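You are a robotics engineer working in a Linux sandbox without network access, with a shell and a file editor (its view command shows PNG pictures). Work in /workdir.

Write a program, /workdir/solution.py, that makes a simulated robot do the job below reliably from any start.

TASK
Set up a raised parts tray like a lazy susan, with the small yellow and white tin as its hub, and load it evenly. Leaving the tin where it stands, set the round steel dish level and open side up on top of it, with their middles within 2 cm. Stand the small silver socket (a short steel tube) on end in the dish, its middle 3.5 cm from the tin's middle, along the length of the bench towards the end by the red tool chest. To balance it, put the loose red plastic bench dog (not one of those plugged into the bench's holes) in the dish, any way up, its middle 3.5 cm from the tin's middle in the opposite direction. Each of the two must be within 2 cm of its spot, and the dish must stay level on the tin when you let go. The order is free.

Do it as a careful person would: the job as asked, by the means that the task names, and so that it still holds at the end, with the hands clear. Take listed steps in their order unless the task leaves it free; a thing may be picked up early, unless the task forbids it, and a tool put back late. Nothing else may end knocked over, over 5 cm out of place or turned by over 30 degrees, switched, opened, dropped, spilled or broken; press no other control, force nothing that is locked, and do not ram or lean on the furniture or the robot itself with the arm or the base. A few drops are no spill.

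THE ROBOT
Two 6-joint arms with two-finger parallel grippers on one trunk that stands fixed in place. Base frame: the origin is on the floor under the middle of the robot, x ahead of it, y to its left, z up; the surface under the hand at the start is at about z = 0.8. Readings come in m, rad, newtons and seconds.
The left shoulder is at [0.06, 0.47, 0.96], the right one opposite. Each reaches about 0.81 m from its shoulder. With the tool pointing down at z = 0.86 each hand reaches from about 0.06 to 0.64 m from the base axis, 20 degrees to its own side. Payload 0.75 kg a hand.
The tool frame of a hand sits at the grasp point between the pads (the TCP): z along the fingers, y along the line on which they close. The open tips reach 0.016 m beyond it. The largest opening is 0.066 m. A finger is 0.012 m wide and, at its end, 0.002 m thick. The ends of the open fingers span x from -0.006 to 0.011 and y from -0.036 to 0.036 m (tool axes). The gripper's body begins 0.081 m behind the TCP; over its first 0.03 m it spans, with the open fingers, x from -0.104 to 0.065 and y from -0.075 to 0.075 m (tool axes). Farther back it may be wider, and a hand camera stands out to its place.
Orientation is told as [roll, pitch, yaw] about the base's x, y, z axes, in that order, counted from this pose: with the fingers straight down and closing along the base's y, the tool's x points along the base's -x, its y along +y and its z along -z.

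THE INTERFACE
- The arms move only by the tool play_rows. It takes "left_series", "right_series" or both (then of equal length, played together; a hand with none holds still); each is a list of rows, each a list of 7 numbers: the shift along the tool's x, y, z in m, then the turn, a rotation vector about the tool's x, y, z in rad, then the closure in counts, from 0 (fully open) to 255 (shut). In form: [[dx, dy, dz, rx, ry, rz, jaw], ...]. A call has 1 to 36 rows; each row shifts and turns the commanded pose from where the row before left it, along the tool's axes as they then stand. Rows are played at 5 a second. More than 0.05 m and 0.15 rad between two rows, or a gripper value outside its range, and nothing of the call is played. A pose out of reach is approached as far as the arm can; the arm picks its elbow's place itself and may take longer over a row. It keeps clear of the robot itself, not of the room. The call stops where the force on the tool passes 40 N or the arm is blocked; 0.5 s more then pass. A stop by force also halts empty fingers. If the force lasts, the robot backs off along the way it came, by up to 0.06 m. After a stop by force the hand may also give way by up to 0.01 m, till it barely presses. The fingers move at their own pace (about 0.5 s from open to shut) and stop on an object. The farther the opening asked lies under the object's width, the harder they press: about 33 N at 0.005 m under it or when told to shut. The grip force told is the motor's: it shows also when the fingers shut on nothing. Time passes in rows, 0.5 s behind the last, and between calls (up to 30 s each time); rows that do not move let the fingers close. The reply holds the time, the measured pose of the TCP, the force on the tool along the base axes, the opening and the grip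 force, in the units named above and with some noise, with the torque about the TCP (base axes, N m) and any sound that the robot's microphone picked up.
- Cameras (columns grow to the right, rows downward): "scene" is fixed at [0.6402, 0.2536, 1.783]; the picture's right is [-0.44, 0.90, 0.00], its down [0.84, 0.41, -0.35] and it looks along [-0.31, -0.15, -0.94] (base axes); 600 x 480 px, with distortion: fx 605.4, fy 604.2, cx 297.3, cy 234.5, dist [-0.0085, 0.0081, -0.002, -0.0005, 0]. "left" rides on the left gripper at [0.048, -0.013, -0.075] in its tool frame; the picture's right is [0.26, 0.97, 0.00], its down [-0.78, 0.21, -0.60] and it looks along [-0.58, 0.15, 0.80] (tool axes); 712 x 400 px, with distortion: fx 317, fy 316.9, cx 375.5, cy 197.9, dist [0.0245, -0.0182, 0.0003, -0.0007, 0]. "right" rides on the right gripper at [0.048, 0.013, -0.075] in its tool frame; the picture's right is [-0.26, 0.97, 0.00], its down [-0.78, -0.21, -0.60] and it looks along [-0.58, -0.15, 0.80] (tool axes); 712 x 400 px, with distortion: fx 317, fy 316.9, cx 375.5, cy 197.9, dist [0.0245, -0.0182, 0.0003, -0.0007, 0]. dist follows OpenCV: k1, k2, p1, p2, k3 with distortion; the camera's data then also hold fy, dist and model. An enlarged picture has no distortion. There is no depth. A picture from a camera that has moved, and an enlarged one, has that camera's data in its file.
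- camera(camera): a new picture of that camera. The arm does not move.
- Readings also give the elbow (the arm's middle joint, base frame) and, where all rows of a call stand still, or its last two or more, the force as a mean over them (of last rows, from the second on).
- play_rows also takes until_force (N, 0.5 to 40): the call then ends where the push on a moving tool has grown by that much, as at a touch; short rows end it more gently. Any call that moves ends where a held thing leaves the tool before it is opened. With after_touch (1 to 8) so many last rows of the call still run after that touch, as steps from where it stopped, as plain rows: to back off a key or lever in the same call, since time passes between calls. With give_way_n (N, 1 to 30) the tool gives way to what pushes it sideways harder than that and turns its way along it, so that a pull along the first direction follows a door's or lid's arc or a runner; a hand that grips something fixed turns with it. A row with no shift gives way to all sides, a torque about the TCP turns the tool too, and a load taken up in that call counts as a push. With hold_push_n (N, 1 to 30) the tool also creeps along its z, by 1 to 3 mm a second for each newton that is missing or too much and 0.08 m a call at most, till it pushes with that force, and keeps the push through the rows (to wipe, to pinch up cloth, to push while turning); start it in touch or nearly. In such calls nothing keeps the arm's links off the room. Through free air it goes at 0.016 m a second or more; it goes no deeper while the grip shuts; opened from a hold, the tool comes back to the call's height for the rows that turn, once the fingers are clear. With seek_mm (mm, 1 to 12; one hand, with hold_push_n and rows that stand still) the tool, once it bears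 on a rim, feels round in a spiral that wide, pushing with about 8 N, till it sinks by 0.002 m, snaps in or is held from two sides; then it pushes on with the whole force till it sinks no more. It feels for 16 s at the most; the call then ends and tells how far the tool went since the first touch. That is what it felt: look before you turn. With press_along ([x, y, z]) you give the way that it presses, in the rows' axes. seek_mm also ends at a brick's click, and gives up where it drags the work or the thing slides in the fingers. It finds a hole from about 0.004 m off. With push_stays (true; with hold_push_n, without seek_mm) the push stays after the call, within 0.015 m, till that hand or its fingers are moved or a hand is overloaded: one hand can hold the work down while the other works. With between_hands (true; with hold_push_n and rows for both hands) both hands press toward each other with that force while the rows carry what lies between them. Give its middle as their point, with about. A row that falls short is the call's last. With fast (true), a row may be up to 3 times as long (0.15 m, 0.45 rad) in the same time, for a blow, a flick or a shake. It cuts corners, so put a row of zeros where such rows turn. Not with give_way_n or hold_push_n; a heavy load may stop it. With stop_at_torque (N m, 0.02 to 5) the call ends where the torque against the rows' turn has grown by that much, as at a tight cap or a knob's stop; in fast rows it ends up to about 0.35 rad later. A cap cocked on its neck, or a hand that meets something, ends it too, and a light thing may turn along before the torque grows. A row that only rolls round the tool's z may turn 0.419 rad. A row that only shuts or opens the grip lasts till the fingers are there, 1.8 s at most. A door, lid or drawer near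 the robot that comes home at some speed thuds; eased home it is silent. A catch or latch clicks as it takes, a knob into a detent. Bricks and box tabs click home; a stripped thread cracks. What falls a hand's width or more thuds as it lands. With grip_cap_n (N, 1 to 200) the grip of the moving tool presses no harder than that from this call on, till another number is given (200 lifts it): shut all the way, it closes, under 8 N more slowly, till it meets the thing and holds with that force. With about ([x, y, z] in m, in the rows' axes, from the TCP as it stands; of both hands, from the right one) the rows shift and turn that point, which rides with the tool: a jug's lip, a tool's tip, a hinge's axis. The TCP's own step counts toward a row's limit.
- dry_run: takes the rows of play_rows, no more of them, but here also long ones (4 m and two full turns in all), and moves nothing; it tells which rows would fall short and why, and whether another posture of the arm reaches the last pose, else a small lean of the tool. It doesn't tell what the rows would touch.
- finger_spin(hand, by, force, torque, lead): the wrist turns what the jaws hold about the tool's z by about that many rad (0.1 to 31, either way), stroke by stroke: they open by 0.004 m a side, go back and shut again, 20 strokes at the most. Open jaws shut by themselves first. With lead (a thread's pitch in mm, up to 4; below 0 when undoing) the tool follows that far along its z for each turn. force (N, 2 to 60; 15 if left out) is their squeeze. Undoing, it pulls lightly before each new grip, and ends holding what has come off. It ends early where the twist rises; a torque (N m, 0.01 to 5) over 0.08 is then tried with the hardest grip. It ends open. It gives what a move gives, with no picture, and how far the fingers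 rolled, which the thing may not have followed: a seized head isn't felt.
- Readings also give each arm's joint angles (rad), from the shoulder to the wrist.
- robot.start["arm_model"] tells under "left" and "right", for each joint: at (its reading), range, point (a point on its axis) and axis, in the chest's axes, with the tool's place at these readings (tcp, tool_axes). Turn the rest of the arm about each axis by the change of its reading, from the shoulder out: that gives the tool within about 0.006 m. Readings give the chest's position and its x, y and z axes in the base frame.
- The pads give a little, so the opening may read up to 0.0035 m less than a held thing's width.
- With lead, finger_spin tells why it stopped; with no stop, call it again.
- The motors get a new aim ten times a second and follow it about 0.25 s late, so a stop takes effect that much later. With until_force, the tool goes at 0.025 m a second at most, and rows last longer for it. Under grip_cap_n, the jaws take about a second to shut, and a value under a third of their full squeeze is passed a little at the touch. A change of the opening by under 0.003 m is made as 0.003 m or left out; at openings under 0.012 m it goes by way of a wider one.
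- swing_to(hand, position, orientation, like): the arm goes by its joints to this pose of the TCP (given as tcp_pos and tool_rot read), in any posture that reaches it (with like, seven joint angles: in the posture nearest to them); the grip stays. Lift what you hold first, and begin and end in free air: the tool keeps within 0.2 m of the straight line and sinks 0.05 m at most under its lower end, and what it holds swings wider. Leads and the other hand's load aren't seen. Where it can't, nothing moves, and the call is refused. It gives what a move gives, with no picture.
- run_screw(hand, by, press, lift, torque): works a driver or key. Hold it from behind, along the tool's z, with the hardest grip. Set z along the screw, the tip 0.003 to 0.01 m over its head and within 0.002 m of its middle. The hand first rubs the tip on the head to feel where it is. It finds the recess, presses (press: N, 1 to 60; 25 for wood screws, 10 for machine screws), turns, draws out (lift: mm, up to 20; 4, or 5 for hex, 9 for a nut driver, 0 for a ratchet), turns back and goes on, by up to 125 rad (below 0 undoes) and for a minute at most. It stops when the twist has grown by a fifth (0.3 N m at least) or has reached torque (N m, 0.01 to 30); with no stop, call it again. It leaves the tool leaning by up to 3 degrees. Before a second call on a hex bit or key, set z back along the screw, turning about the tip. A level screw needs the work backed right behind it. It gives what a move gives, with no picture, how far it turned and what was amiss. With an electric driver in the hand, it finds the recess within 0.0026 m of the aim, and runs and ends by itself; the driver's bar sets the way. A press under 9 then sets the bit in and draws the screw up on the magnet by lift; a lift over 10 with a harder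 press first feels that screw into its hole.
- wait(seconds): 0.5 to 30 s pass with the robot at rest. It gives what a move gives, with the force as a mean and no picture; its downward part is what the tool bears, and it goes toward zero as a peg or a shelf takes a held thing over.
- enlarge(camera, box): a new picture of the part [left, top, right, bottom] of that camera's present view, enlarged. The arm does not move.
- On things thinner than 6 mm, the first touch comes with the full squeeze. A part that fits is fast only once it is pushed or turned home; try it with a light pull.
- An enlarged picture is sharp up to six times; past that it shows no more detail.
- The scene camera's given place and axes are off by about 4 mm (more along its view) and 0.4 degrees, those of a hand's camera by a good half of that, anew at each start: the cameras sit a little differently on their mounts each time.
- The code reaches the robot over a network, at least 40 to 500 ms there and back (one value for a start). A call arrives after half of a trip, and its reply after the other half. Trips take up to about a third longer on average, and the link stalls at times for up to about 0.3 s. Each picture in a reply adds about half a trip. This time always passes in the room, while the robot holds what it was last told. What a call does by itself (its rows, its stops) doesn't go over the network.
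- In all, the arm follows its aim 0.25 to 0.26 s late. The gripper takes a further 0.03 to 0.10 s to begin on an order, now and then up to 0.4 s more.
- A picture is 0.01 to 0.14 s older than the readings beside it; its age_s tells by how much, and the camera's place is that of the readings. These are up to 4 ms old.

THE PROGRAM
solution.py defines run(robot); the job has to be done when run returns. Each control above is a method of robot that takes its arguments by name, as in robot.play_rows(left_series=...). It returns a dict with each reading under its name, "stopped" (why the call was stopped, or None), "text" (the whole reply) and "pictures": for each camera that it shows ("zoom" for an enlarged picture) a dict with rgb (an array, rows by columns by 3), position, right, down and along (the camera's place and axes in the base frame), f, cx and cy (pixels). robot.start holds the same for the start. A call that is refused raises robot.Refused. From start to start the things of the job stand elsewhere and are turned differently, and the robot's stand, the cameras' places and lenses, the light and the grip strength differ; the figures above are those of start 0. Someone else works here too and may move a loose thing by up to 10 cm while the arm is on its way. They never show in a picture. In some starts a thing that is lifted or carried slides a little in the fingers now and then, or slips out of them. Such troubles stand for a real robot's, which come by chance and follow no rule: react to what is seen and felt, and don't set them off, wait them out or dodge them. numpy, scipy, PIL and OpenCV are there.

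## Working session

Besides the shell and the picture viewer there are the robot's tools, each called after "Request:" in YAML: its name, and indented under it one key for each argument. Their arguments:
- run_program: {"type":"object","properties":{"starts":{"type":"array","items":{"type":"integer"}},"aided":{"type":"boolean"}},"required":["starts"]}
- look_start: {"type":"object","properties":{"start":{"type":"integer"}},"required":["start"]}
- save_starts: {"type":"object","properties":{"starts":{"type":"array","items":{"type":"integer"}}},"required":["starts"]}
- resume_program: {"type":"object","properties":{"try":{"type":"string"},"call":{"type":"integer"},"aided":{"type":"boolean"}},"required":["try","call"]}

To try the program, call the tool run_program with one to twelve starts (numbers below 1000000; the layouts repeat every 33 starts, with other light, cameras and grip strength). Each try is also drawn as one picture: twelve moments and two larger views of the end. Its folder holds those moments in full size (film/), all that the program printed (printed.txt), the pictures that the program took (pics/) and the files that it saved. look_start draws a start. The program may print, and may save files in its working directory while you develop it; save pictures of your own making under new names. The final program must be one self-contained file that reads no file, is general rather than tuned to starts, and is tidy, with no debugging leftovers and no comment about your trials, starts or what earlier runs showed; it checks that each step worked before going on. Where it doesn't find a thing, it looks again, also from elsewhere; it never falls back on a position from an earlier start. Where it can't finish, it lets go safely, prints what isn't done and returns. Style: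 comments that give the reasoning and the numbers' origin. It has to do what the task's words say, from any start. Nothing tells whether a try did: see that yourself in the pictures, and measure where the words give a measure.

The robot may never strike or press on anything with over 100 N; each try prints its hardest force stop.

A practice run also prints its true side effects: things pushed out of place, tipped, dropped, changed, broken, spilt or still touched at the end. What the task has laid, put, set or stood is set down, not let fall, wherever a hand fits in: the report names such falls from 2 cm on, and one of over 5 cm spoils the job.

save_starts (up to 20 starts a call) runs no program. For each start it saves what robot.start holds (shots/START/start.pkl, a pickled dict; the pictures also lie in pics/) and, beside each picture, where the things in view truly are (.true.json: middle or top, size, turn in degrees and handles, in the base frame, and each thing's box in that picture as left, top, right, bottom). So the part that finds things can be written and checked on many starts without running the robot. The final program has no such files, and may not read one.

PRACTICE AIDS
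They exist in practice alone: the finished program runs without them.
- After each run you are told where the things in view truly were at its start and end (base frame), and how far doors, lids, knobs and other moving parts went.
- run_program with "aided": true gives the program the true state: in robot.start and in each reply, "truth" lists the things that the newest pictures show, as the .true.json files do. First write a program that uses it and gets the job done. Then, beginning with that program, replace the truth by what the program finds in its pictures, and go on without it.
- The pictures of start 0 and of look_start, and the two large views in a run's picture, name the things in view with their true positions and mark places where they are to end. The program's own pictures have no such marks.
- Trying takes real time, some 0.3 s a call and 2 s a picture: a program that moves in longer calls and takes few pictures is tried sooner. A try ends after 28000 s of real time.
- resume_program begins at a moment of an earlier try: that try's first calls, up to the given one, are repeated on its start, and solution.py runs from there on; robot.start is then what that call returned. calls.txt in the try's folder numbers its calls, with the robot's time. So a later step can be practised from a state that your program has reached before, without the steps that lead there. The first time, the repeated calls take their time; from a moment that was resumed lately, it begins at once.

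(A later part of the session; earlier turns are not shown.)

```bash
cd /workdir && cat src/2_vision.py
```

```text
class View:
    """A picture, the pose of its camera (right, down, along), and maps made from it."""

    def __init__(self, picture):
        self.rgb = np.asarray(picture["rgb"], np.float32)
        self.height, self.width = self.rgb.shape[:2]
        u, _, vt = np.linalg.svd(np.array([picture[k] for k in ("right", "down", "along")], float).T)
        self.pose = Pose(np.array(picture["position"], float), u @ vt)
        self.focal = np.array([picture["f"], picture.get("fy", picture["f"])], float)
        self.centre = np.array([picture["cx"], picture["cy"]], float)
        self.dist = np.array(picture.get("dist", np.zeros(5)), float)
        self.clear = np.ones((self.height, self.width), np.float32)     # 0 where a finger is in the way
        self._edges = {}

        # Colour ratios hold in sun and shade alike. Warmth is 0.5 to 0.8 for wood, the dog
        # and the sticker, and near 0 for steel. Hue is under 0.25 for the dog's red,
        # 0.45 to 0.7 for wood and about 0.8 for the sticker's yellow.
        r, g, b = cv2.split(blur(self.rgb, 1.0))
        warmth = (r - b) / (r + 6)
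        hue = (g - b) / (np.maximum(r - b, 0) + 3)
        self.grey = ramp(warmth, 0.42, 0.2)
        self.red = ramp(warmth, 0.25, 0.4) * ramp(hue, 0.38, 0.24)
        self.redness = (r - g) / (r + g + 12)
        self.yellow = ramp(warmth, 0.15, 0.3) * ramp(hue, 0.5, 0.65)
        self.wood = (1 - self.grey) * (1 - self.red)

    def seen_from(self, pose):
        other = copy.copy(self)
        other.pose = pose
        return other

    def project(self, points):
        local = self.pose.to_local(points)
        depth = np.maximum(local[..., 2], 1e-3)
        x, y = local[..., 0] / depth, local[..., 1] / depth
        if self.dist.any():
            k1, k2, p1, p2, k3 = self.dist
            r2 = np.minimum(x * x + y * y, 2.5)      # the lens model only holds inside the picture
            gain = 1 + r2 * (k1 + r2 * (k2 + r2 * k3))
            x, y = (x * gain + 2 * p1 * x * y + p2 * (r2 + 2 * x * x),
                    y * gain + p1 * (r2 + 2 * y * y) + 2 * p2 * x * y)
        return np.stack([x, y], -1) * self.focal + self.centre

    def on_level(self, pixels, height):
        """Where the rays through these pixels meet a level plane."""
        pixels = np.asarray(pixels, float)
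        flat = cv2.undistortPoints(((pixels - self.centre) / self.focal).reshape(-1, 1, 2), np.eye(3), self.dist)
        rays = np.concatenate([flat.reshape(pixels.shape), np.ones(pixels.shape[:-1] + (1,))], -1) @ self.pose.axes.T
        return self.pose.place + rays * (height - self.pose.place[2]) / np.minimum(rays[..., 2:], -1e-3)

    def pixels_per_metre(self, place):
        return self.focal[0] / max(self.pose.to_local(place)[2], 0.03)

    def sample(self, image, points):
        """The image's values at a 2-D array of world points; 0 outside the picture."""
        pixels = np.clip(self.project(points), -9, 9999).astype(np.float32)
        return cv2.remap(image, pixels[..., 0], pixels[..., 1], cv2.INTER_LINEAR)

    def shows(self, points):
        """The share of these points that are in the picture and not behind a finger."""
        return float(self.sample(self.clear, np.reshape(points, (1, -1, 3))).mean())

    def hide(self, points):
        """Mark a convex body that stands in front of everything else."""
        hull = cv2.convexHull(np.clip(self.project(points), -5000, 5000).astype(np.int32))
        cv2.fillConvexPoly(self.clear, hull, 0)
        cv2.polylines(self.clear, [hull], True, 0, 5)

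    def edges(self, sigma):
        """Per pixel: the colour gradient's strength and direction, and the gradient of greyness."""
        sigma = float(2 ** (np.round(2 * np.log2(np.clip(sigma, 1, 8))) / 2))
        if sigma not in self._edges:
            def slopes(image):
                return [cv2.Sobel(image, cv2.CV_32F, *d, scale=1 / 8) for d in ((1, 0), (0, 1))]
            # Slopes are squared before they are smoothed, which keeps thin lines: steel on steel shows little else.
            gx, gy = slopes(np.log(blur(self.rgb, 0.9) + 10))
            xx, xy, yy = (blur(product.mean(2), 0.7 * sigma) for product in (gx * gx, gx * gy, gy * gy))
            # A step of 6 % in brightness has a slope of 0.02 and counts half: the camera's noise
            # stays below that, and no single glint outweighs the rest of an outline.
            energy = xx + yy + 0.02 ** 2
            maps = [(xx - yy) / energy, 2 * xy / energy, *slopes(sigma * blur(self.grey, sigma))]
            self._edges[sigma] = np.dstack(maps).reshape(-1, 4)
        return self._edges[sigma]

    def support(self, lines, sigma):
        """How well the picture bears out polylines (trials x points x 3), each from about 0 to 1.

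        Returns the match with edges of any kind, and that with a step from steel on the
        line's left to wood on its right. Hidden parts count neither for nor against.
        """
        pixels = self.project(lines)
        along = unit(np.diff(pixels, axis=-2))
        x, y = np.moveaxis(np.rint((pixels[:, 1:] + pixels[:, :-1]) / 2), -1, 0)
        inside = (x >= 0) & (x < self.width) & (y >= 0) & (y < self.height)
        index = np.where(inside, y * self.width + x, 0).astype(np.intp)
        seen = self.clear.ravel()[index] * inside
        maps = self.edges(sigma)[index]
        nx, ny = along[..., 1], -along[..., 0]
        edge = maps[..., 0] * (nx * nx - ny * ny) + maps[..., 1] * 2 * nx * ny
        step = (maps[..., 2] * nx + maps[..., 3] * ny) / 0.35       # slope of a full, slightly soft step
        count = 0.85 * seen.sum(-1) + 0.15 * seen.shape[-1]
        return (edge * seen).sum(-1) / count, (step * seen).sum(-1) / count


def rate_dish(view, places, axes, sigma):
    """Three rings: both edges of the rolled rim, and the wall's lower edge, seen from inside or outside."""
    spokes = ring(1, 0, 90)
    eye = np.einsum("nij,ni->nj", axes, view.pose.place - places)
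    # All in the dish's section, as (radius, height over its middle).
    bead = np.array([DISH_RADIUS - BEAD, DISH_HEIGHT / 2 - BEAD])
    sight = unit(np.stack(np.broadcast_arrays(eye @ spokes.T, eye[:, 2:]), -1) - bead)
    outside = (sight @ [np.cos(WALL_SLOPE), -np.sin(WALL_SLOPE)] > 0)[..., None]
    across = BEAD * sight[..., ::-1] * [1, -1]
    corner = np.array([FLOOR_RADIUS, FLOOR_HEIGHT - DISH_HEIGHT / 2])
    (outline, step), (inner, _), (middle, _) = (
        view.support(placed(section[..., :1] * spokes + section[..., 1:] * UP, places, axes), sigma)
        for section in (np.where(outside, corner + [SHEET, -SHEET], bead + across), bead - across,
                        np.where(outside, bead + across, corner)))
    return 0.3 * outline + 0.3 * step + 0.15 * inner + 0.25 * middle


def rate_tin(view, places, axes, sigma):
    rim, step = view.support(placed(ring(TIN_RADIUS - 0.0003, TIN_HEIGHT / 2 - 0.001, 60), places, axes), sigma)
    dot, hole = view.support(placed(ring(STICKER_RADIUS, STICKER_HEIGHT - TIN_HEIGHT / 2), places, axes), sigma)
    return 0.3 * rim + 0.25 * step + 0.2 * dot - 0.25 * hole


def rate_tin_foot(view, places, axes, sigma):
    """What shows of the tin under the dish: the near half of its steel foot, between wood and label, and its sides."""
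    side = unit(np.cross(UP, view.pose.place - places))
    frame = np.stack([np.cross(side, UP), side, np.broadcast_to(UP, side.shape)], -1)
    arc = np.roll(ring(TIN_RADIUS - 0.0005, 0.001 - TIN_HEIGHT / 2, 60)[:-1], 14, 0)[:29]
    rise = np.outer(np.linspace(0.003, 0.015, 5), UP)
    edge, step = view.support(placed(np.vstack([arc[0] + rise[::-1], arc, arc[-1] + rise]), places, frame), sigma)
    _, label = view.support(placed(arc[4:-4] + (LABEL_HEIGHT - 0.001) * UP, places, frame), sigma)
    return (edge + step - label) / 2


def rate_socket(view, places, axes, sigma):
    """The outline of a tube: both rings of the end that faces the camera, two sides, the far end's arc."""
    eye = view.pose.place - places
    facing = np.sum(unit(eye) * axes[:, :, 2], -1)
    axis = axes[:, :, 2] * np.where(facing < 0, -1, 1)[:, None]
    side = unit(np.cross(axis, eye))
    frame = np.stack([np.cross(side, axis), side, axis], -1)
    near, far = ring(SOCKET_RADIUS, SOCKET_HEIGHT / 2), ring(SOCKET_RADIUS, -SOCKET_HEIGHT / 2)
    outline = np.vstack([near[6:18], np.linspace(near[18], far[18], 8, endpoint=False), far[18:24], far[:6],
                         np.linspace(far[6], near[6], 9)])
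    edge, step = view.support(placed(outline, places, frame), sigma)
    end, _ = view.support(placed(near, places, frame), sigma)
    bore, _ = view.support(placed(ring(BORE_RADIUS, SOCKET_HEIGHT / 2), places, frame), sigma)
    share = 0.5 * ramp(np.abs(facing), 0.1, 0.5)        # seen from the side, the end shows no rings
    return (1 - share) * edge + share * (end + bore) / 2 + 0.3 * step


def rate_dog(view, places, axes, sigma):
    """The silhouette's overlap with red (intersection over union), and the drop in redness along its edge.

    The dog's mirror image in the dish is red too, but blurred and dimmer. So only red of
    over half the greatest strength counts against a silhouette that leaves it out.
    """
    scale = min(1.0, 2.0 / sigma)
    size = int(view.pixels_per_metre(places[0]) * 0.09 * scale) + 1
    corner = view.project(places[0]) - size / 2 / scale
    window = np.array([[scale, 0, -corner[0] * scale], [0, scale, -corner[1] * scale]])
    clear, red, redness, rgb = (cv2.warpAffine(image, window, (size, size))
                                for image in (view.clear, view.red * view.clear, view.redness, view.rgb))
    strength = red * (rgb[..., 0] - rgb[..., 1])
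    strong = red * ramp(strength / (np.percentile(strength, 96) + 1), 0.4, 0.7)
    # Summed over an area, a field's divergence is its flow through that area's edge.
    slope = np.array(np.gradient(blur(redness, 1.2)))
    flow = -slope * clear / (np.hypot(*slope) + 0.02)
    maps = np.dstack([red, clear - strong, np.gradient(flow[0], axis=0) + np.gradient(flow[1], axis=1)]).astype(np.float32)
    parts = [((view.project(placed(part, places, axes)) - corner) * scale * 16).astype(np.int32)
             for part in PARTS["dog"]]
    rates, strong_area = [], strong.sum()
    for outlines in zip(*parts):
        mask = np.zeros((size, size), np.uint8)
        for outline in outlines:
            cv2.fillConvexPoly(mask, cv2.convexHull(outline), 1, shift=4)
        common, rest, edge = np.array(cv2.mean(maps, mask)[:3]) * cv2.countNonZero(mask)
        union = strong_area + rest + 1
        rates.append(0.6 * common / union + 0.6 * edge / (4 * np.sqrt(union)))
    return np.array(rates)


RATE = {"dish": rate_dish, "tin": rate_tin, "socket": rate_socket, "dog": rate_dog}


def search(rate, spread, rounds, count):
    """Maximise rate(trials, fineness) around zero by the cross-entropy method.

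    The fineness runs from 0 to 1 over the rounds, so that a coarse look leads into a sharp one.
    """
    random = np.random.default_rng(0)
    free = np.flatnonzero(spread)
    best, shape = np.zeros(len(spread)), np.eye(len(free))
    for fineness in np.minimum(1, np.linspace(0, 1.4, rounds)):
        steps = random.multivariate_normal(np.zeros(len(free)), shape, count)
        steps[0] = 0
        trials = np.tile(best, (count, 1))
        trials[:, free] += steps * spread[free]
        rates = rate(trials, fineness)
        order = np.argsort(-rates)
        best = trials[order[0]]
        elite = steps[order[:count // 8]] - steps[order[0]]
        shape = 0.8 * elite.T @ elite / len(elite) + 0.08 * shape
    return best, float(rates[order[0]])


def refine(thing, views, shift, twist=(0, 0, 0), pivot=None, rounds=9, rate=None):
    """Fit a thing to pictures. shift and twist: how far it may be off along and about the pivot's axes."""
    pivot, rate = pivot or Pose(thing.place), rate or RATE[thing.name]

    def poses(trials):
        turns = turn(trials[:, 3:] @ pivot.axes.T)
        return pivot.to_world(trials[:, :3]) + turns @ (thing.place - pivot.place), turns @ thing.axes

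    def mean_rate(trials, fineness):
        coarse = np.clip(max(shift) / 3, 0.0008, 0.003 if thing.name != "socket" else 0.0012)
        detail = coarse ** (1 - fineness) * 0.0004 ** fineness
        return np.mean([rate(view, *poses(trials), detail * view.pixels_per_metre(thing.place)) for view in views], 0)

    best, fit = search(mean_rate, np.array([*shift, *twist], float), rounds, 100 if thing.name == "dog" else 400)
    places, axes = poses(best[None])
    return replace(thing, place=places[0], axes=axes[0], fit=fit)


def refine_resting(thing, views, doubt):
    """Fit a thing that may have shifted and turned a little on its support, but not tipped."""
    return refine(thing, views, (doubt, doubt, 0), (0, 0, 0.08 if thing.name == "dog" or thing.lean > 0.5 else 0))


def fit_resting(name, views, near, support, doubt):
    """The best of a thing's ways to rest on a level support, within about doubt of the sight line to near."""
    pixel = views[0].project(near)
    tries = []
    for rest in RESTS[name]:
        round_about_vertical = name != "dog" and not any(rest)
        yaws = [0.0] if round_about_vertical else np.arange(12) * np.pi / 6
        guesses = [Thing.resting(name, near, support, rest, yaw) for yaw in yaws]
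        place = views[0].on_level(pixel, guesses[0].place[2])
        twist = (0, 0, 0 if round_about_vertical else 0.25)
        if len(guesses) > 1:
            rates = RATE[name](views[0], np.tile(place, (len(yaws), 1)), np.array([g.axes for g in guesses]),
                               0.0012 * views[0].pixels_per_metre(place))
            guesses = [guesses[i] for i in np.argsort(-rates)[:2]] if name == "dog" else guesses[:6]
        tries += [refine(replace(guess, place=place), views, (doubt, doubt, 0), twist) for guess in guesses]
    return max(tries, key=lambda thing: thing.fit)


# Where things are looked for: the part of the bench that an arm can reach, in 2 mm cells.
CELL = 0.002
SEARCH_X, SEARCH_Y = np.arange(0.2, 0.76, CELL), np.arange(-0.76, 0.76, CELL)


def level_grid(xs, ys, height):
    return np.dstack([*np.meshgrid(xs, ys, indexing="ij"), np.full((len(xs), len(ys)), height)])


def ring_mean(image, inner, outer):
    """The mean over a ring about each cell."""
    offsets = np.arange(-int(outer / CELL), int(outer / CELL) + 1) * CELL
    radius = np.hypot(*np.meshgrid(offsets, offsets))
    kernel = ((radius >= inner) & (radius <= outer)).astype(np.float32)
    return cv2.filter2D(image, -1, kernel / kernel.sum(), borderType=cv2.BORDER_CONSTANT)


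def sightings(name, views, count):
    """The likeliest places of a thing in wide views, by its colour and size, best first."""
    height = BENCH + {"dish": DISH_HEIGHT, "tin": STICKER_HEIGHT, "socket": 0.018, "dog": 0.025}[name]
    grid = level_grid(SEARCH_X, SEARCH_Y, height)
    maps = sum(view.sample(cv2.merge([view.grey, view.red, view.yellow, np.ones_like(view.clear)]) * view.clear[..., None], grid)
               for view in views)
    grey, red, yellow, shown = cv2.split(maps / np.maximum(maps[..., 3:], 0.5))
    wood = (shown - grey) * (1 - red)
    if name == "dish":
        likely = ring_mean(grey, 0, 0.07) * ring_mean(grey, 0.062, 0.072) * ring_mean(wood, 0.078, 0.088)
    elif name == "tin":
        likely = ring_mean(1 - grey, 0, 0.008) * ring_mean(grey, 0.015, 0.034) ** 2 * (ring_mean(yellow, 0, 0.008) + 0.2)
    elif name == "socket":
        likely = ring_mean(grey, 0, 0.008) * ring_mean(wood, 0.014, 0.022) ** 2
    else:
        likely = ring_mean(red, 0, 0.022) * (0.3 + ring_mean(1 - red, 0.035, 0.045)) * (0.5 + ring_mean(wood, 0.03, 0.05))
    return peaks(likely, grid, count, 0.025 if name == "socket" else 0.045)


def sockets_in(dish, view, count):
    """The likeliest places of the socket on the dish's floor, where only its outline tells it."""
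    offsets = np.arange(-FLOOR_RADIUS, FLOOR_RADIUS, 0.0015)
    grid = level_grid(dish.place[0] + offsets, dish.place[1] + offsets, dish.foot + FLOOR_HEIGHT + 0.012).reshape(-1, 3)
    grid = grid[apart(grid, dish.place) < FLOOR_RADIUS - 0.005]
    turns = [np.eye(3)] + [turn(yaw * UP) @ turn(RESTS["socket"][1]) for yaw in np.arange(8) * np.pi / 8]
    likely = np.max([rate_socket(view, grid, np.tile(axes, (len(grid), 1, 1)), 0.001 * view.pixels_per_metre(dish.place))
                     for axes in turns], 0)
    return peaks(likely, grid, count, 0.015)


def peaks(likely, grid, count, spacing):
    found = []
    while len(found) < count and likely.max() > 0.03:
        found.append(grid[np.unravel_index(likely.argmax(), likely.shape)])
        likely[apart(grid, found[-1]) < spacing] = 0
    return found


class GrainMap:
    """The bench top's grain and scratches as seen from straight above."""

    STEP = 0.0005                    # about one pixel of a hand camera over the bench
    CORNER = np.array([0.15, -0.9])
    SHAPE = (1600, 3600)
    PATCH = 24                       # half the side of a matched patch, in cells

    def __init__(self):
        self.grain = np.zeros(self.SHAPE, np.float32)
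        self.known = np.zeros(self.SHAPE, bool)

    def flatten(self, view, low, high):
        """A view's grain between two corner cells, freed of the light; and where it is wood."""
        grid = level_grid(*(self.CORNER[k] + self.STEP * np.arange(low[k], high[k]) for k in (0, 1)), BENCH)
        wood = view.sample(view.wood * view.clear * (view.rgb[..., 0] > 14), grid)
        wood = cv2.erode((blur(wood, 1.5) > 0.5).astype(np.float32), np.ones((7, 7), np.uint8))
        light = np.log(view.sample(view.rgb, grid) @ np.float32([0.3, 0.6, 0.1]) + 4)
        grain = (blur(light, 1) - blur(light * wood, 3) / (blur(wood, 3) + 1e-4)) * wood
        # Long streaks would match anywhere along the bench, so most of them is taken out.
        grain = (grain - 0.7 * cv2.GaussianBlur(grain, (0, 0), sigmaX=10, sigmaY=0.01)) * wood
        return grain / np.sqrt(blur(grain * grain, 5) / (blur(wood, 5) + 1e-3) + 1e-5), wood > 0, grid

    def cell(self, place):
        return np.clip(((np.asarray(place)[..., :2] - self.CORNER) / self.STEP).astype(int), 0, self.SHAPE)

    def is_wood(self, places):
        return self.known[tuple(np.moveaxis(self.cell(places), -1, 0))]

    def add(self, view):
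        cells = self.cell(view.on_level([[x, y] for x in (0, view.width) for y in (0, view.height)], BENCH))
        low, high = cells.min(0), cells.max(0)
        if (high - low).min() > 20:
            grain, wood, _ = self.flatten(view, low, high)
            window = np.s_[low[0]:high[0], low[1]:high[1]]
            np.copyto(self.grain[window], grain, where=wood & ~self.known[window])
            self.known[window] |= wood

    def matches(self, view, reach):
        """Pairs of places: where the view puts a patch of wood, and where the map has it."""
        ahead = view.pose.place + 0.12 * unit(view.pose.axes[:, 2] * [1, 1, 0])
        low = np.clip(self.cell(ahead) - 400, 0, np.array(self.SHAPE) - 800)
        grain, wood, grid = self.flatten(view, low, low + 800)
        half, wide = self.PATCH, self.PATCH + reach
        seen, mapped = [], []
        for i in range(half, 800 - half, half):
            for j in range(half, 800 - half, half):
                a, b = low + (i, j)
                patch = np.s_[i - half:i + half, j - half:j + half]
                if (wood[patch].mean() < 0.7 or not (wide <= a <= self.SHAPE[0] - wide and wide <= b <= self.SHAPE[1] - wide)
                        or self.known[a - half:a + half, b - half:b + half].mean() < 0.3):
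                    continue
                match = cv2.matchTemplate(self.grain[a - wide:a + wide, b - wide:b + wide], grain[patch], cv2.TM_CCORR)
                _, peak, _, (x, y) = cv2.minMaxLoc(match)
                if 0 < x < 2 * reach and 0 < y < 2 * reach and peak > 0.2 * np.sum(grain[patch] ** 2):
                    # A parabola through the peak and its neighbours gives the fraction of a cell.
                    before, after = match[[y - 1, y], [x, x - 1]], match[[y + 1, y], [x, x + 1]]
                    offset = np.array([y, x]) - reach + 0.5 * (before - after) / (before + after - 2 * peak - 1e-6)
                    seen.append(grid[i, j])
                    mapped.append(grid[i, j, :2] + offset * self.STEP)
        return np.reshape(seen, (-1, 3)), np.reshape(mapped, (-1, 2))

    def locate(self, view, trust):
        """The pose of a hand's camera that lines its picture up with the map, or None.

        trust: how far the view's own pose may be off (rad, m). It settles what a small patch of wood leaves open.
        """
        def pose_at(x):
            return Pose(view.pose.place + x[3:], turn(x[:3]) @ view.pose.axes)

        def misses(x, rays, mapped):
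            pose = pose_at(x)
            rays = rays @ pose.axes.T
            return (pose.place + rays * (BENCH - pose.place[2]) / rays[:, 2:])[:, :2] - mapped

        def cost(x, rays, mapped):
            return np.r_[misses(x, rays, mapped).ravel() / self.STEP, x / np.repeat(trust, 3)]

        x = np.zeros(6)
        for reach in (int(2 * (trust[1] + 0.15 * trust[0]) / self.STEP) + 10, 12, 5):
            seen, mapped = self.matches(view.seen_from(pose_at(x)), reach)
            if len(seen) >= 12 and reach > 12:
                _, agree = cv2.estimateAffine2D(np.float32(seen[:, :2]), np.float32(mapped),
                                                ransacReprojThreshold=0.002, maxIters=5000)
                seen, mapped = seen[agree.ravel() > 0], mapped[agree.ravel() > 0]
            if len(seen) < 8:
                return None
            rays = pose_at(x).to_local(seen)
            x = least_squares(cost, x, args=(rays, mapped), loss="cauchy").x
        # By chance about one patch in ten would land this near; a true match has nearly all of them.
        good = np.linalg.norm(misses(x, rays, mapped), axis=1) < 0.0006
        return pose_at(x) if good.sum() >= 20 and good.mean() > 0.6 else None
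```

```bash
cd /workdir && cat src/3_arm.py src/4_plan.py
```

```text
class Hand:
    """One arm: its geometry, its moves, and its camera.

    Its six angles are the azimuth, the upper arm's lean from the vertical, the elbow's bend,
    the forearm's roll, the wrist's pitch and the tool's spin. Angles are those that the
    motors read; poses are true ones, in the map's frame.
    """

    # The arm's errors are an offset of each joint and a shift of the map against the base.
    # How large they may be at first, and how much they may change from look to look:
    FIRST_DOUBT = np.array([20, 15, 15, 50, 30, 50, 10, 10, 4]) / 1000
    DRIFT = np.array([2, 2, 2, 5, 5, 5, 0.5, 0.5, 0.5]) / 1000

    def __init__(self, robot, side, grain):
        self.robot, self.side, self.grain = robot, side, grain
        points = np.array(robot.start["arm_model"][side]["point"]) + robot.start["chest position"]
        self.shoulder = points[1]
        self.upper, self.fore = np.linalg.norm(points[[3, 5]] - points[[1, 3]], axis=1)
        self.errors, self.doubt = np.zeros(9), np.diag(self.FIRST_DOUBT ** 2)
        self.located = False             # whether the last look was matched to the map
        self.sag = np.zeros(6)           # what the joints trail beyond the usual, as under a load
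        self.jaw = 0
        self.held = None                 # the thing in the fingers, in the tool's frame
        self.failures = []               # grasps that did not work out
        self.take(robot.start)
        self.aim = self.forward(self.joints)         # the commanded pose

        # The camera sits some 2 mm off its given place; the fingertips in its picture tell how.
        view = View(robot.start["pictures"][side])
        view.pose = self.forward(self.joints).relative(view.pose)
        tips = [fingertip_outline(self.opening, finger) for finger in (1, -1)]
        shift, fit = search(lambda shifts, fineness: np.mean(
            [view.support(tip + shifts[:, None], 4 ** (1 - fineness))[0] for tip in tips], 0), np.full(3, 0.003), 12, 600)
        self.mount = view.pose.shifted(-shift * (fit > 0.45))

    def take(self, reply):
        axes = Rotation.from_euler("xyz", reply[self.side + "_tool_rot"]).as_matrix() @ FINGERS_DOWN
        self.joints = self.inverse([Pose(np.array(reply[self.side + "_tcp_pos"], float), axes)])[0]
        self.motors = reply[self.side + "_joint angles"]
        self.opening = reply[self.side + "_width"]
        self.squeeze = reply[self.side + "_finger_force"]

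    def forward(self, angles):
        """The tool's pose for a flawless arm."""
        upper, fore = Rotation.from_euler("ZY", [angles[:2], [angles[0], angles[1] + angles[2]]]).as_matrix()
        axes = fore @ Rotation.from_euler("ZYZ", angles[3:]).as_matrix()
        return Pose(self.shoulder + self.upper * upper[:, 2] + self.fore * fore[:, 2] + WRIST * axes[:, 2], axes)

    def inverse(self, poses, shift=0):
        """A flawless arm's angles for each pose; its elbow is straight for those out of reach."""
        places, axes = stacked(poses)
        wrist = places - shift - WRIST * axes[:, :, 2] - self.shoulder
        azimuth = np.arctan2(wrist[:, 1], wrist[:, 0])
        bend = np.arccos(np.clip((np.sum(wrist ** 2, 1) - self.upper ** 2 - self.fore ** 2)
                                 / (2 * self.upper * self.fore), -1, 1))
        lean = (np.arctan2(apart(wrist, 0), wrist[:, 2])
                - np.arctan2(self.fore * np.sin(bend), self.upper + self.fore * np.cos(bend)))
        forearm = Rotation.from_euler("ZY", np.stack([azimuth, lean + bend], -1))
        return np.column_stack([azimuth, lean, bend, (forearm.inv() * Rotation.from_matrix(axes)).as_euler("ZYZ")])

    def pose_with(self, errors):
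        return self.forward(self.joints + errors[:6]).shifted(errors[6:])

    @property
    def pose(self):
        return self.pose_with(self.errors)

    def angles(self, poses):
        return self.inverse(poses, self.errors[6:]) - self.errors[:6]

    def strain(self, poses):
        """For each pose: 0 in an easy posture, rising to 1 at the edge of what the arm can do.

        The edges are the joints' ranges; a straight wrist, near which the arm sticks; and an elbow
        bent by under 0.45 rad, where its friction alone reads as the 40 N that stop a move.
        """
        _, lean, bend, roll, pitch, spin = self.angles(poses).T
        return np.max([0 * lean, (lean - 1.2) / 0.2, (0.9 - bend) / 0.45, (bend - 2.5) / 0.3, (np.abs(roll) - 0.9) / 0.8,
                       (0.6 - pitch) / 0.35, (pitch - 1.9) / 0.25, (np.abs(spin) - 2.2) / 0.7], 0)

    def play(self, rows):
        """Play rows; a stop by force, a blocked arm or a lost load ends the step."""
        for first in range(0, len(rows), 36):
            reply = self.robot.play_rows(**{self.side + "_series": rows[first:first + 36]})
            self.take(reply)
            if reply["stopped"]:
                self.aim = self.forward(self.joints)
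                raise Setback(f"the {self.side} arm was stopped: {reply['stopped']}")

    def swing(self, goal):
        """Go to a pose in free air. Unlike rows, this sets the commanded pose outright."""
        self.aim, self.sag = self.forward(self.angles([goal])[0]), np.zeros(6)
        self.take(self.robot.swing_to(
            hand=self.side, position=self.aim.place.tolist(), like=list(self.motors),
            orientation=Rotation.from_matrix(self.aim.axes @ FINGERS_DOWN).as_euler("xyz").tolist()))

    def dead_band(self, angles):
        """The middle and half width of the range of command minus reading in which each joint stays put.

        Measured by moving each joint to and fro; the shoulder's weight and friction grow with the reach.
        """
        reach = self.upper * np.sin(angles[1]) + self.fore * np.sin(angles[1] + angles[2])
        return (np.array([0, 6 - 65 * reach, -8, 0, 0, 0]) / 1000 + self.sag,
                np.array([2.5, 4 + 37 * reach, 10, 4, 6, 3]) / 1000)

    def rows_to(self, angles, seconds=0.0):
        """Rows that take the command to these angles, each within the limits of 0.05 m and 0.15 rad."""
        goal = self.forward(angles)
        shift, twist = self.aim.to_local(goal.place), turn_vector(self.aim.axes.T @ goal.axes)
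        count = int(max(5 * seconds, np.linalg.norm(shift) / 0.048, np.linalg.norm(twist) / 0.145)) + 1
        self.aim = goal
        return [[*(shift @ turn(twist * k / count) / count).tolist(), *(twist / count).tolist(), self.jaw]
                for k in range(count)]

    def follow(self, poses, speed, learn=0.6):
        """Go through poses at about this speed, with each joint's command ahead by its dead band."""
        now, rows = self.joints, []
        lead = self.inverse([self.aim])[0] - now
        for angles in self.angles(poses):
            middle, half = self.dead_band(angles)
            way = np.sign(angles - now) * (np.abs(angles - now) > 0.002)      # the encoders' step is 1.5 mrad
            lead = np.where(way, middle + way * half, np.clip(lead, middle - half, middle + half))
            rows = rows or self.rows_to(now + lead)          # take up the slack first, so that all joints start together
            before, now = now, np.where(way, angles, now)
            rows += self.rows_to(now + lead, np.linalg.norm(self.forward(now).place - self.forward(before).place) / speed)
        self.play(rows)
        self.sag = np.clip(self.sag + learn * np.abs(way) * (now - self.joints), -0.03, 0.03)

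    def move(self, goal, speed):
        """A short straight move, made good until it is within 2.5 mm; each move scatters by about 1 mm."""
        for _ in range(3):
            self.follow([goal], speed)
            if np.linalg.norm(self.pose.place - goal.place) < 0.0025:
                return

    def set_openings(self, *openings):
        """Put the fingers at these openings, one a row; the opening is linear in the counts.

        First the command goes to the middle of each dead band. At the band's edge a joint creeps
        on by half a millimetre a second, and a hand that presses down would drop as it opens.
        """
        self.sag = np.zeros(6)
        rows = self.rows_to(self.joints + self.dead_band(self.joints)[0])
        for opening in openings:
            self.jaw = int(np.clip(np.rint(255 * (1 - opening / WIDEST)), 0, 255))
            rows.append([0, 0, 0, 0, 0, 0, self.jaw])
        self.play(rows)

    def grip(self, width):
        """Close in 4 mm steps, so that the first finger to touch slides the thing over and does not tip it.

        The last 13 mm go in one step: small steps there leave a thin wall in a weak grip.
        """
        self.set_openings(*np.arange(self.opening - 0.004, max(width - 0.002, 0.013), -0.004), 0)

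    def let_go(self):
        self.held = None
        self.set_openings(*self.opening + np.linspace(PLAY / 4, PLAY, 4))

    @property
    def grips(self):
        """Whether the fingers squeeze something; the thinnest thing, the dish's wall, reads 2 mm."""
        return self.jaw == 255 and self.opening > 0.001

    def look(self):
        """A picture; where its wood matches the map, it also corrects the arm's pose."""
        view = View(self.robot.camera(camera=self.side)["pictures"][self.side])
        view.pose = self.mount
        for finger in (1, -1):
            for hull in finger_hulls(self.opening, finger):
                view.hide(hull)
        view.pose = self.pose.carry(self.mount)
        # The pose is known to a degree or so once the arm was located, and to 6 degrees before.
        camera = self.grain.locate(view, (0.02, 0.004)) if self.located else None
        for spin in (0, -0.06, 0.06, -0.12, 0.12):
            if camera is None:
                guess = self.pose.carry(Pose(np.zeros(3), turn(spin * UP))).carry(self.mount)
                camera = self.grain.locate(view.seen_from(guess), (0.06, 0.02))
        self.located = camera is not None
        if self.located:
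            view.pose = camera
            self.correct(camera.carry(self.mount.inverse()))
        return view

    def correct(self, true):
        """Share a measured pose out among the arm's errors (a step of a Kalman filter)."""
        def misses(errors):
            pose = self.pose_with(errors)
            return np.r_[pose.place - true.place, WRIST * turn_vector(pose.axes @ true.axes.T)]

        self.doubt = self.doubt + np.diag(self.DRIFT ** 2)
        for _ in range(3):
            slopes = approx_fprime(self.errors, misses, 1e-6)
            gain = self.doubt @ slopes.T @ np.linalg.inv(slopes @ self.doubt @ slopes.T + 1e-8 * np.eye(6))
            self.errors = self.errors - gain @ misses(self.errors)
        self.doubt -= gain @ slopes @ self.doubt
YAWS = np.arange(24) * np.pi / 12
HOVER = 0.09                         # an approach begins this far back from the grasp
# A carried thing stays low, but so far over all else that it may slide in the fingers and still pass.
CLEARANCE = {"dish": 0.045, "socket": 0.025, "dog": 0.025}
PLATFORM_FRONT, PLATFORM_TOP = 0.22, 0.85       # the slab that carries the arms


@dataclass
class Grasp:
    tool: Pose
    width: float                     # of the thing between the fingers

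    @property
    def opening(self):
        return min(WIDEST, self.width + PLAY)


def grasps(thing):
    """Ways to pinch a thing, at all turns that suit its shape and at several tilts.

    They are deep, so that a thing which slides a little is still held; but the pinch
    stays 10 mm, and so the tips 5 mm, over the surface below.
    """
    if thing.name == "dish":
        # Across the wall and along its slope.
        wall = np.array([0, FLOOR_RADIUS + SHEET / 2 + 0.01 * np.tan(WALL_SLOPE), FLOOR_HEIGHT + 0.01 - DISH_HEIGHT / 2])
        pinches = [thing.carry(Pose(turn(yaw * UP) @ (wall * [1, side, 1]), attitude(yaw, tilt, -side * WALL_SLOPE)))
                   for yaw in YAWS for side in (1, -1) for tilt in np.radians([-15, 0, 15, 30])]
        return [Grasp(pinch.carry(Pose(-PINCH)), SHEET) for pinch in pinches]
    if thing.name == "dog":
        middle, lines = thing.to_world(HEAD_MIDDLE), zip(thing.axes.T[:2], HEAD[:2])
    else:
        across = turn(np.outer(YAWS[:12], UP))[:, 0] if thing.lean < 0.5 else [np.cross(UP, thing.axes[:, 2])]
        middle, lines = thing.place, [(line, 2 * SOCKET_RADIUS) for line in across]
    beyond = PINCH - UP * min(0.008, middle[2] - thing.foot - 0.01)
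    return [Grasp(Pose(middle, attitude(np.arctan2(line[1], line[0]) + half, tilt)).carry(Pose(-beyond)), width)
            for line, width in lines if abs(line[2]) < 0.25
            for half in (-np.pi / 2, np.pi / 2) for tilt in np.radians([-45, -30, -15, 0, 10, 20, 28, 36, 45, 52])]


def ways_up(name):
    """The thing's own directions that may point up once it is set down."""
    if name == "dish":
        return [UP]
    if name == "socket":
        return [UP, -UP]
    return [turn(half * UP) @ turn(rest).T @ UP for rest in RESTS["dog"] for half in (0, np.pi)]


def set_downs(held, spot, yaws):
    """Tool poses that stand a held thing on a spot, a point on the surface below its middle."""
    tools = []
    for up in {tuple(np.round(up, 6) + 0) for up in ways_up(held.name)}:
        now = FINGERS_DOWN @ held.axes @ up
        if now[2] > np.cos(np.radians(55)):
            level = turn(unit(np.cross(now, UP)) * np.arccos(min(1.0, now[2]))) @ FINGERS_DOWN
            thing = Pose(np.zeros(3), level).carry(held)
            offset = thing.place * [1, 1, 0] + thing.foot * UP
            tools += [Pose(spot - yawed @ offset, yawed @ level) for yawed in turn(np.outer(yaws, UP))]
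    return tools


def gaps(points, things):
    """From each point to the nearest of the bench, the robot's platform and these things."""
    platform = np.maximum(points[..., 0] - PLATFORM_FRONT, points[..., 2] - PLATFORM_TOP)
    return np.min([points[..., 2] - BENCH, platform] + [thing.distance(points) for thing in things], 0)


def pose_costs(hand, tools, opening, things):
    """How awkward it is to work at each pose; infinite if out of reach or without room.

    The costs are in rough units of risk: 1 for the edge of the arm's reach, for a tilt of
    40 degrees, or for a part of the hand that all but touches something.
    """
    strain = np.max([hand.strain([change(tool) for tool in tools]) for change in (
        lambda tool: tool, lambda tool: tool.shifted(0.03 * UP), lambda tool: tool.backed(HOVER))], 0)
    costs = np.full(len(tools), np.inf)
    able = np.flatnonzero(strain < 1)
    if len(able):
        places, axes = stacked([tools[i] for i in able])
        points = hand_points(opening)
        room = np.min([gaps(placed(points - back * UP, places, axes), things) for back in (0, 0.015, 0.04)], 0)
        # The hand's body needs 8 mm more than the fingers do, and keeps 45 mm over the bench
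        # where it can: the tools that lie about there are lower than that.
        room[:, -len(BODY):] -= 0.008
        low = ramp(placed(BODY, places, axes)[..., 2].min(1), BENCH + 0.045, BENCH + 0.015)
        tight = np.sum(ramp(room[:, points[:, 2] <= 0], 0.016, 0.002) ** 2, 1) / 12      # the tips are meant to be near
        tilt = np.arccos(np.clip(-axes[:, 2, 2], -1, 1))
        costs[able] = np.where(room.min(1) > 0.001, strain[able] ** 2 + (tilt / 0.7) ** 2 + tight + low, np.inf)
    return costs


def route(hand, start, end, held, opening, things):
    """Poses from start to end that rise no more than needed to clear things.

    Seen from above, the wrist goes straight, which keeps it within reach. The tool's slant
    changes evenly and apart from its yaw, so that a carried thing stays upright.
    """
    ends = []
    for pose, angles in zip((start, end), hand.angles([start, end])):
        _, _, z, w = Rotation.from_matrix(pose.axes @ FINGERS_DOWN).as_quat()
        yaw, near = 2 * np.arctan2(z, w), angles[0] - angles[5]
        yaw = near + (yaw - near + np.pi) % (2 * np.pi) - np.pi          # the way round that the spin allows
        ends.append(np.r_[pose.backed(WRIST).place, yaw, turn_vector(turn(-yaw * UP) @ pose.axes @ FINGERS_DOWN)])
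    change = np.abs(ends[1] - ends[0])
    count = int(max(np.linalg.norm(change[:3]) / 0.02, change[3:].sum() / 0.12)) + 2
    way = [Pose(x[:3], turn(x[3] * UP) @ turn(x[4:]) @ FINGERS_DOWN).backed(-WRIST) for x in np.linspace(*ends, count)]

    # The fingers keep 15 mm from everything, and the hand's body 25 mm.
    points = hand_points(opening)
    margins = np.where(np.arange(len(points)) < len(points) - len(BODY), 0.015, 0.025)
    if held:
        margins = np.r_[margins, np.full(len(skin(held.name)), CLEARANCE[held.name] - 0.001)]
        points = np.vstack([points, held.to_world(skin(held.name))])
    lifts = np.arange(0, 0.2, 0.01)
    cloud = placed(points, *stacked(way))
    blocked = np.array([(gaps(cloud + lift * UP, things) < margins).any(1) for lift in lifts])
    need = np.max(blocked * (lifts[:, None] + 0.01), 0)
    # Rise a step early and sink a step late, and by no more than 3 cm a step.
    steps = np.abs(np.arange(count) - np.arange(count)[:, None])
    need = np.max(need - 0.03 * np.maximum(steps - 1, 0), 1)
    return [pose.shifted(lift * UP) for pose, lift in zip(way, need)] + [end]


def skin(name):
    """Points all over a thing, no more than 15 mm or so apart."""
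    parts = [np.reshape(part, (2, -1, 3)) for part in PARTS[name]]
    return np.vstack([np.linspace(*part, 4).reshape(-1, 3) for part in parts])


def best_set_down(hand, start, held, opening, spot, things, limit=np.inf):
    """The cheapest tool pose that stands a held thing on a spot, and its cost; (None, inf) if none is under limit."""
    tools = set_downs(held, spot, YAWS)
    if tools:
        turning = np.abs(hand.angles(tools) - hand.angles([start]))[:, 3:].sum(1)
        costs = pose_costs(hand, tools, opening, things) + 0.05 * turning
        for i in np.argsort(costs)[:3]:
            above = tools[i].shifted(CLEARANCE[held.name] * UP)
            if costs[i] < limit and hand.strain(route(hand, start, above, held, opening - PLAY, things)).max() < 1.1:
                return tools[i], costs[i]
    return None, np.inf


def grasp_costs(hand, thing, things):
    """A hand's feasible grasps on a thing, as (cost, grasp), cheapest first."""
    options = grasps(thing)
    costs = np.zeros(len(options))
    for opening in {grasp.opening for grasp in options}:
        alike = [i for i, grasp in enumerate(options) if grasp.opening == opening]
        costs[alike] = pose_costs(hand, [options[i].tool for i in alike], opening, things + [thing]) + 10 * opening
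    costs += 0.05 * np.abs(hand.angles([grasp.tool for grasp in options]) - hand.joints)[:, 3:].sum(1)
    for failure in hand.failures:        # what did not work is tried differently the next time
        if np.linalg.norm(failure.tool.place - thing.place) < 0.08:
            costs += [0.5 * ramp(failure.tool.angle_to(grasp.tool), 0.8, 0) for grasp in options]
    return [(costs[i], options[i]) for i in np.argsort(costs) if costs[i] < np.inf]


@dataclass
class Plan:
    hand: Hand
    thing: Thing
    grasp: Grasp
    spot: np.ndarray
    cost: float


def best_plan(hands, thing, spot, things):
    """The cheapest way for one of these hands to take a thing to a spot, or None."""
    best = None
    for hand in hands:
        for cost, grasp in grasp_costs(hand, thing, things)[:40]:
            limit = (best.cost if best else np.inf) - cost
            if limit > 0:
                tool, more = best_set_down(hand, grasp.tool.shifted(0.02 * UP), grasp.tool.relative(thing),
                                           grasp.opening, spot, things, limit)
                if tool:
                    best = Plan(hand, thing, grasp, spot, cost + more)
    return best
```

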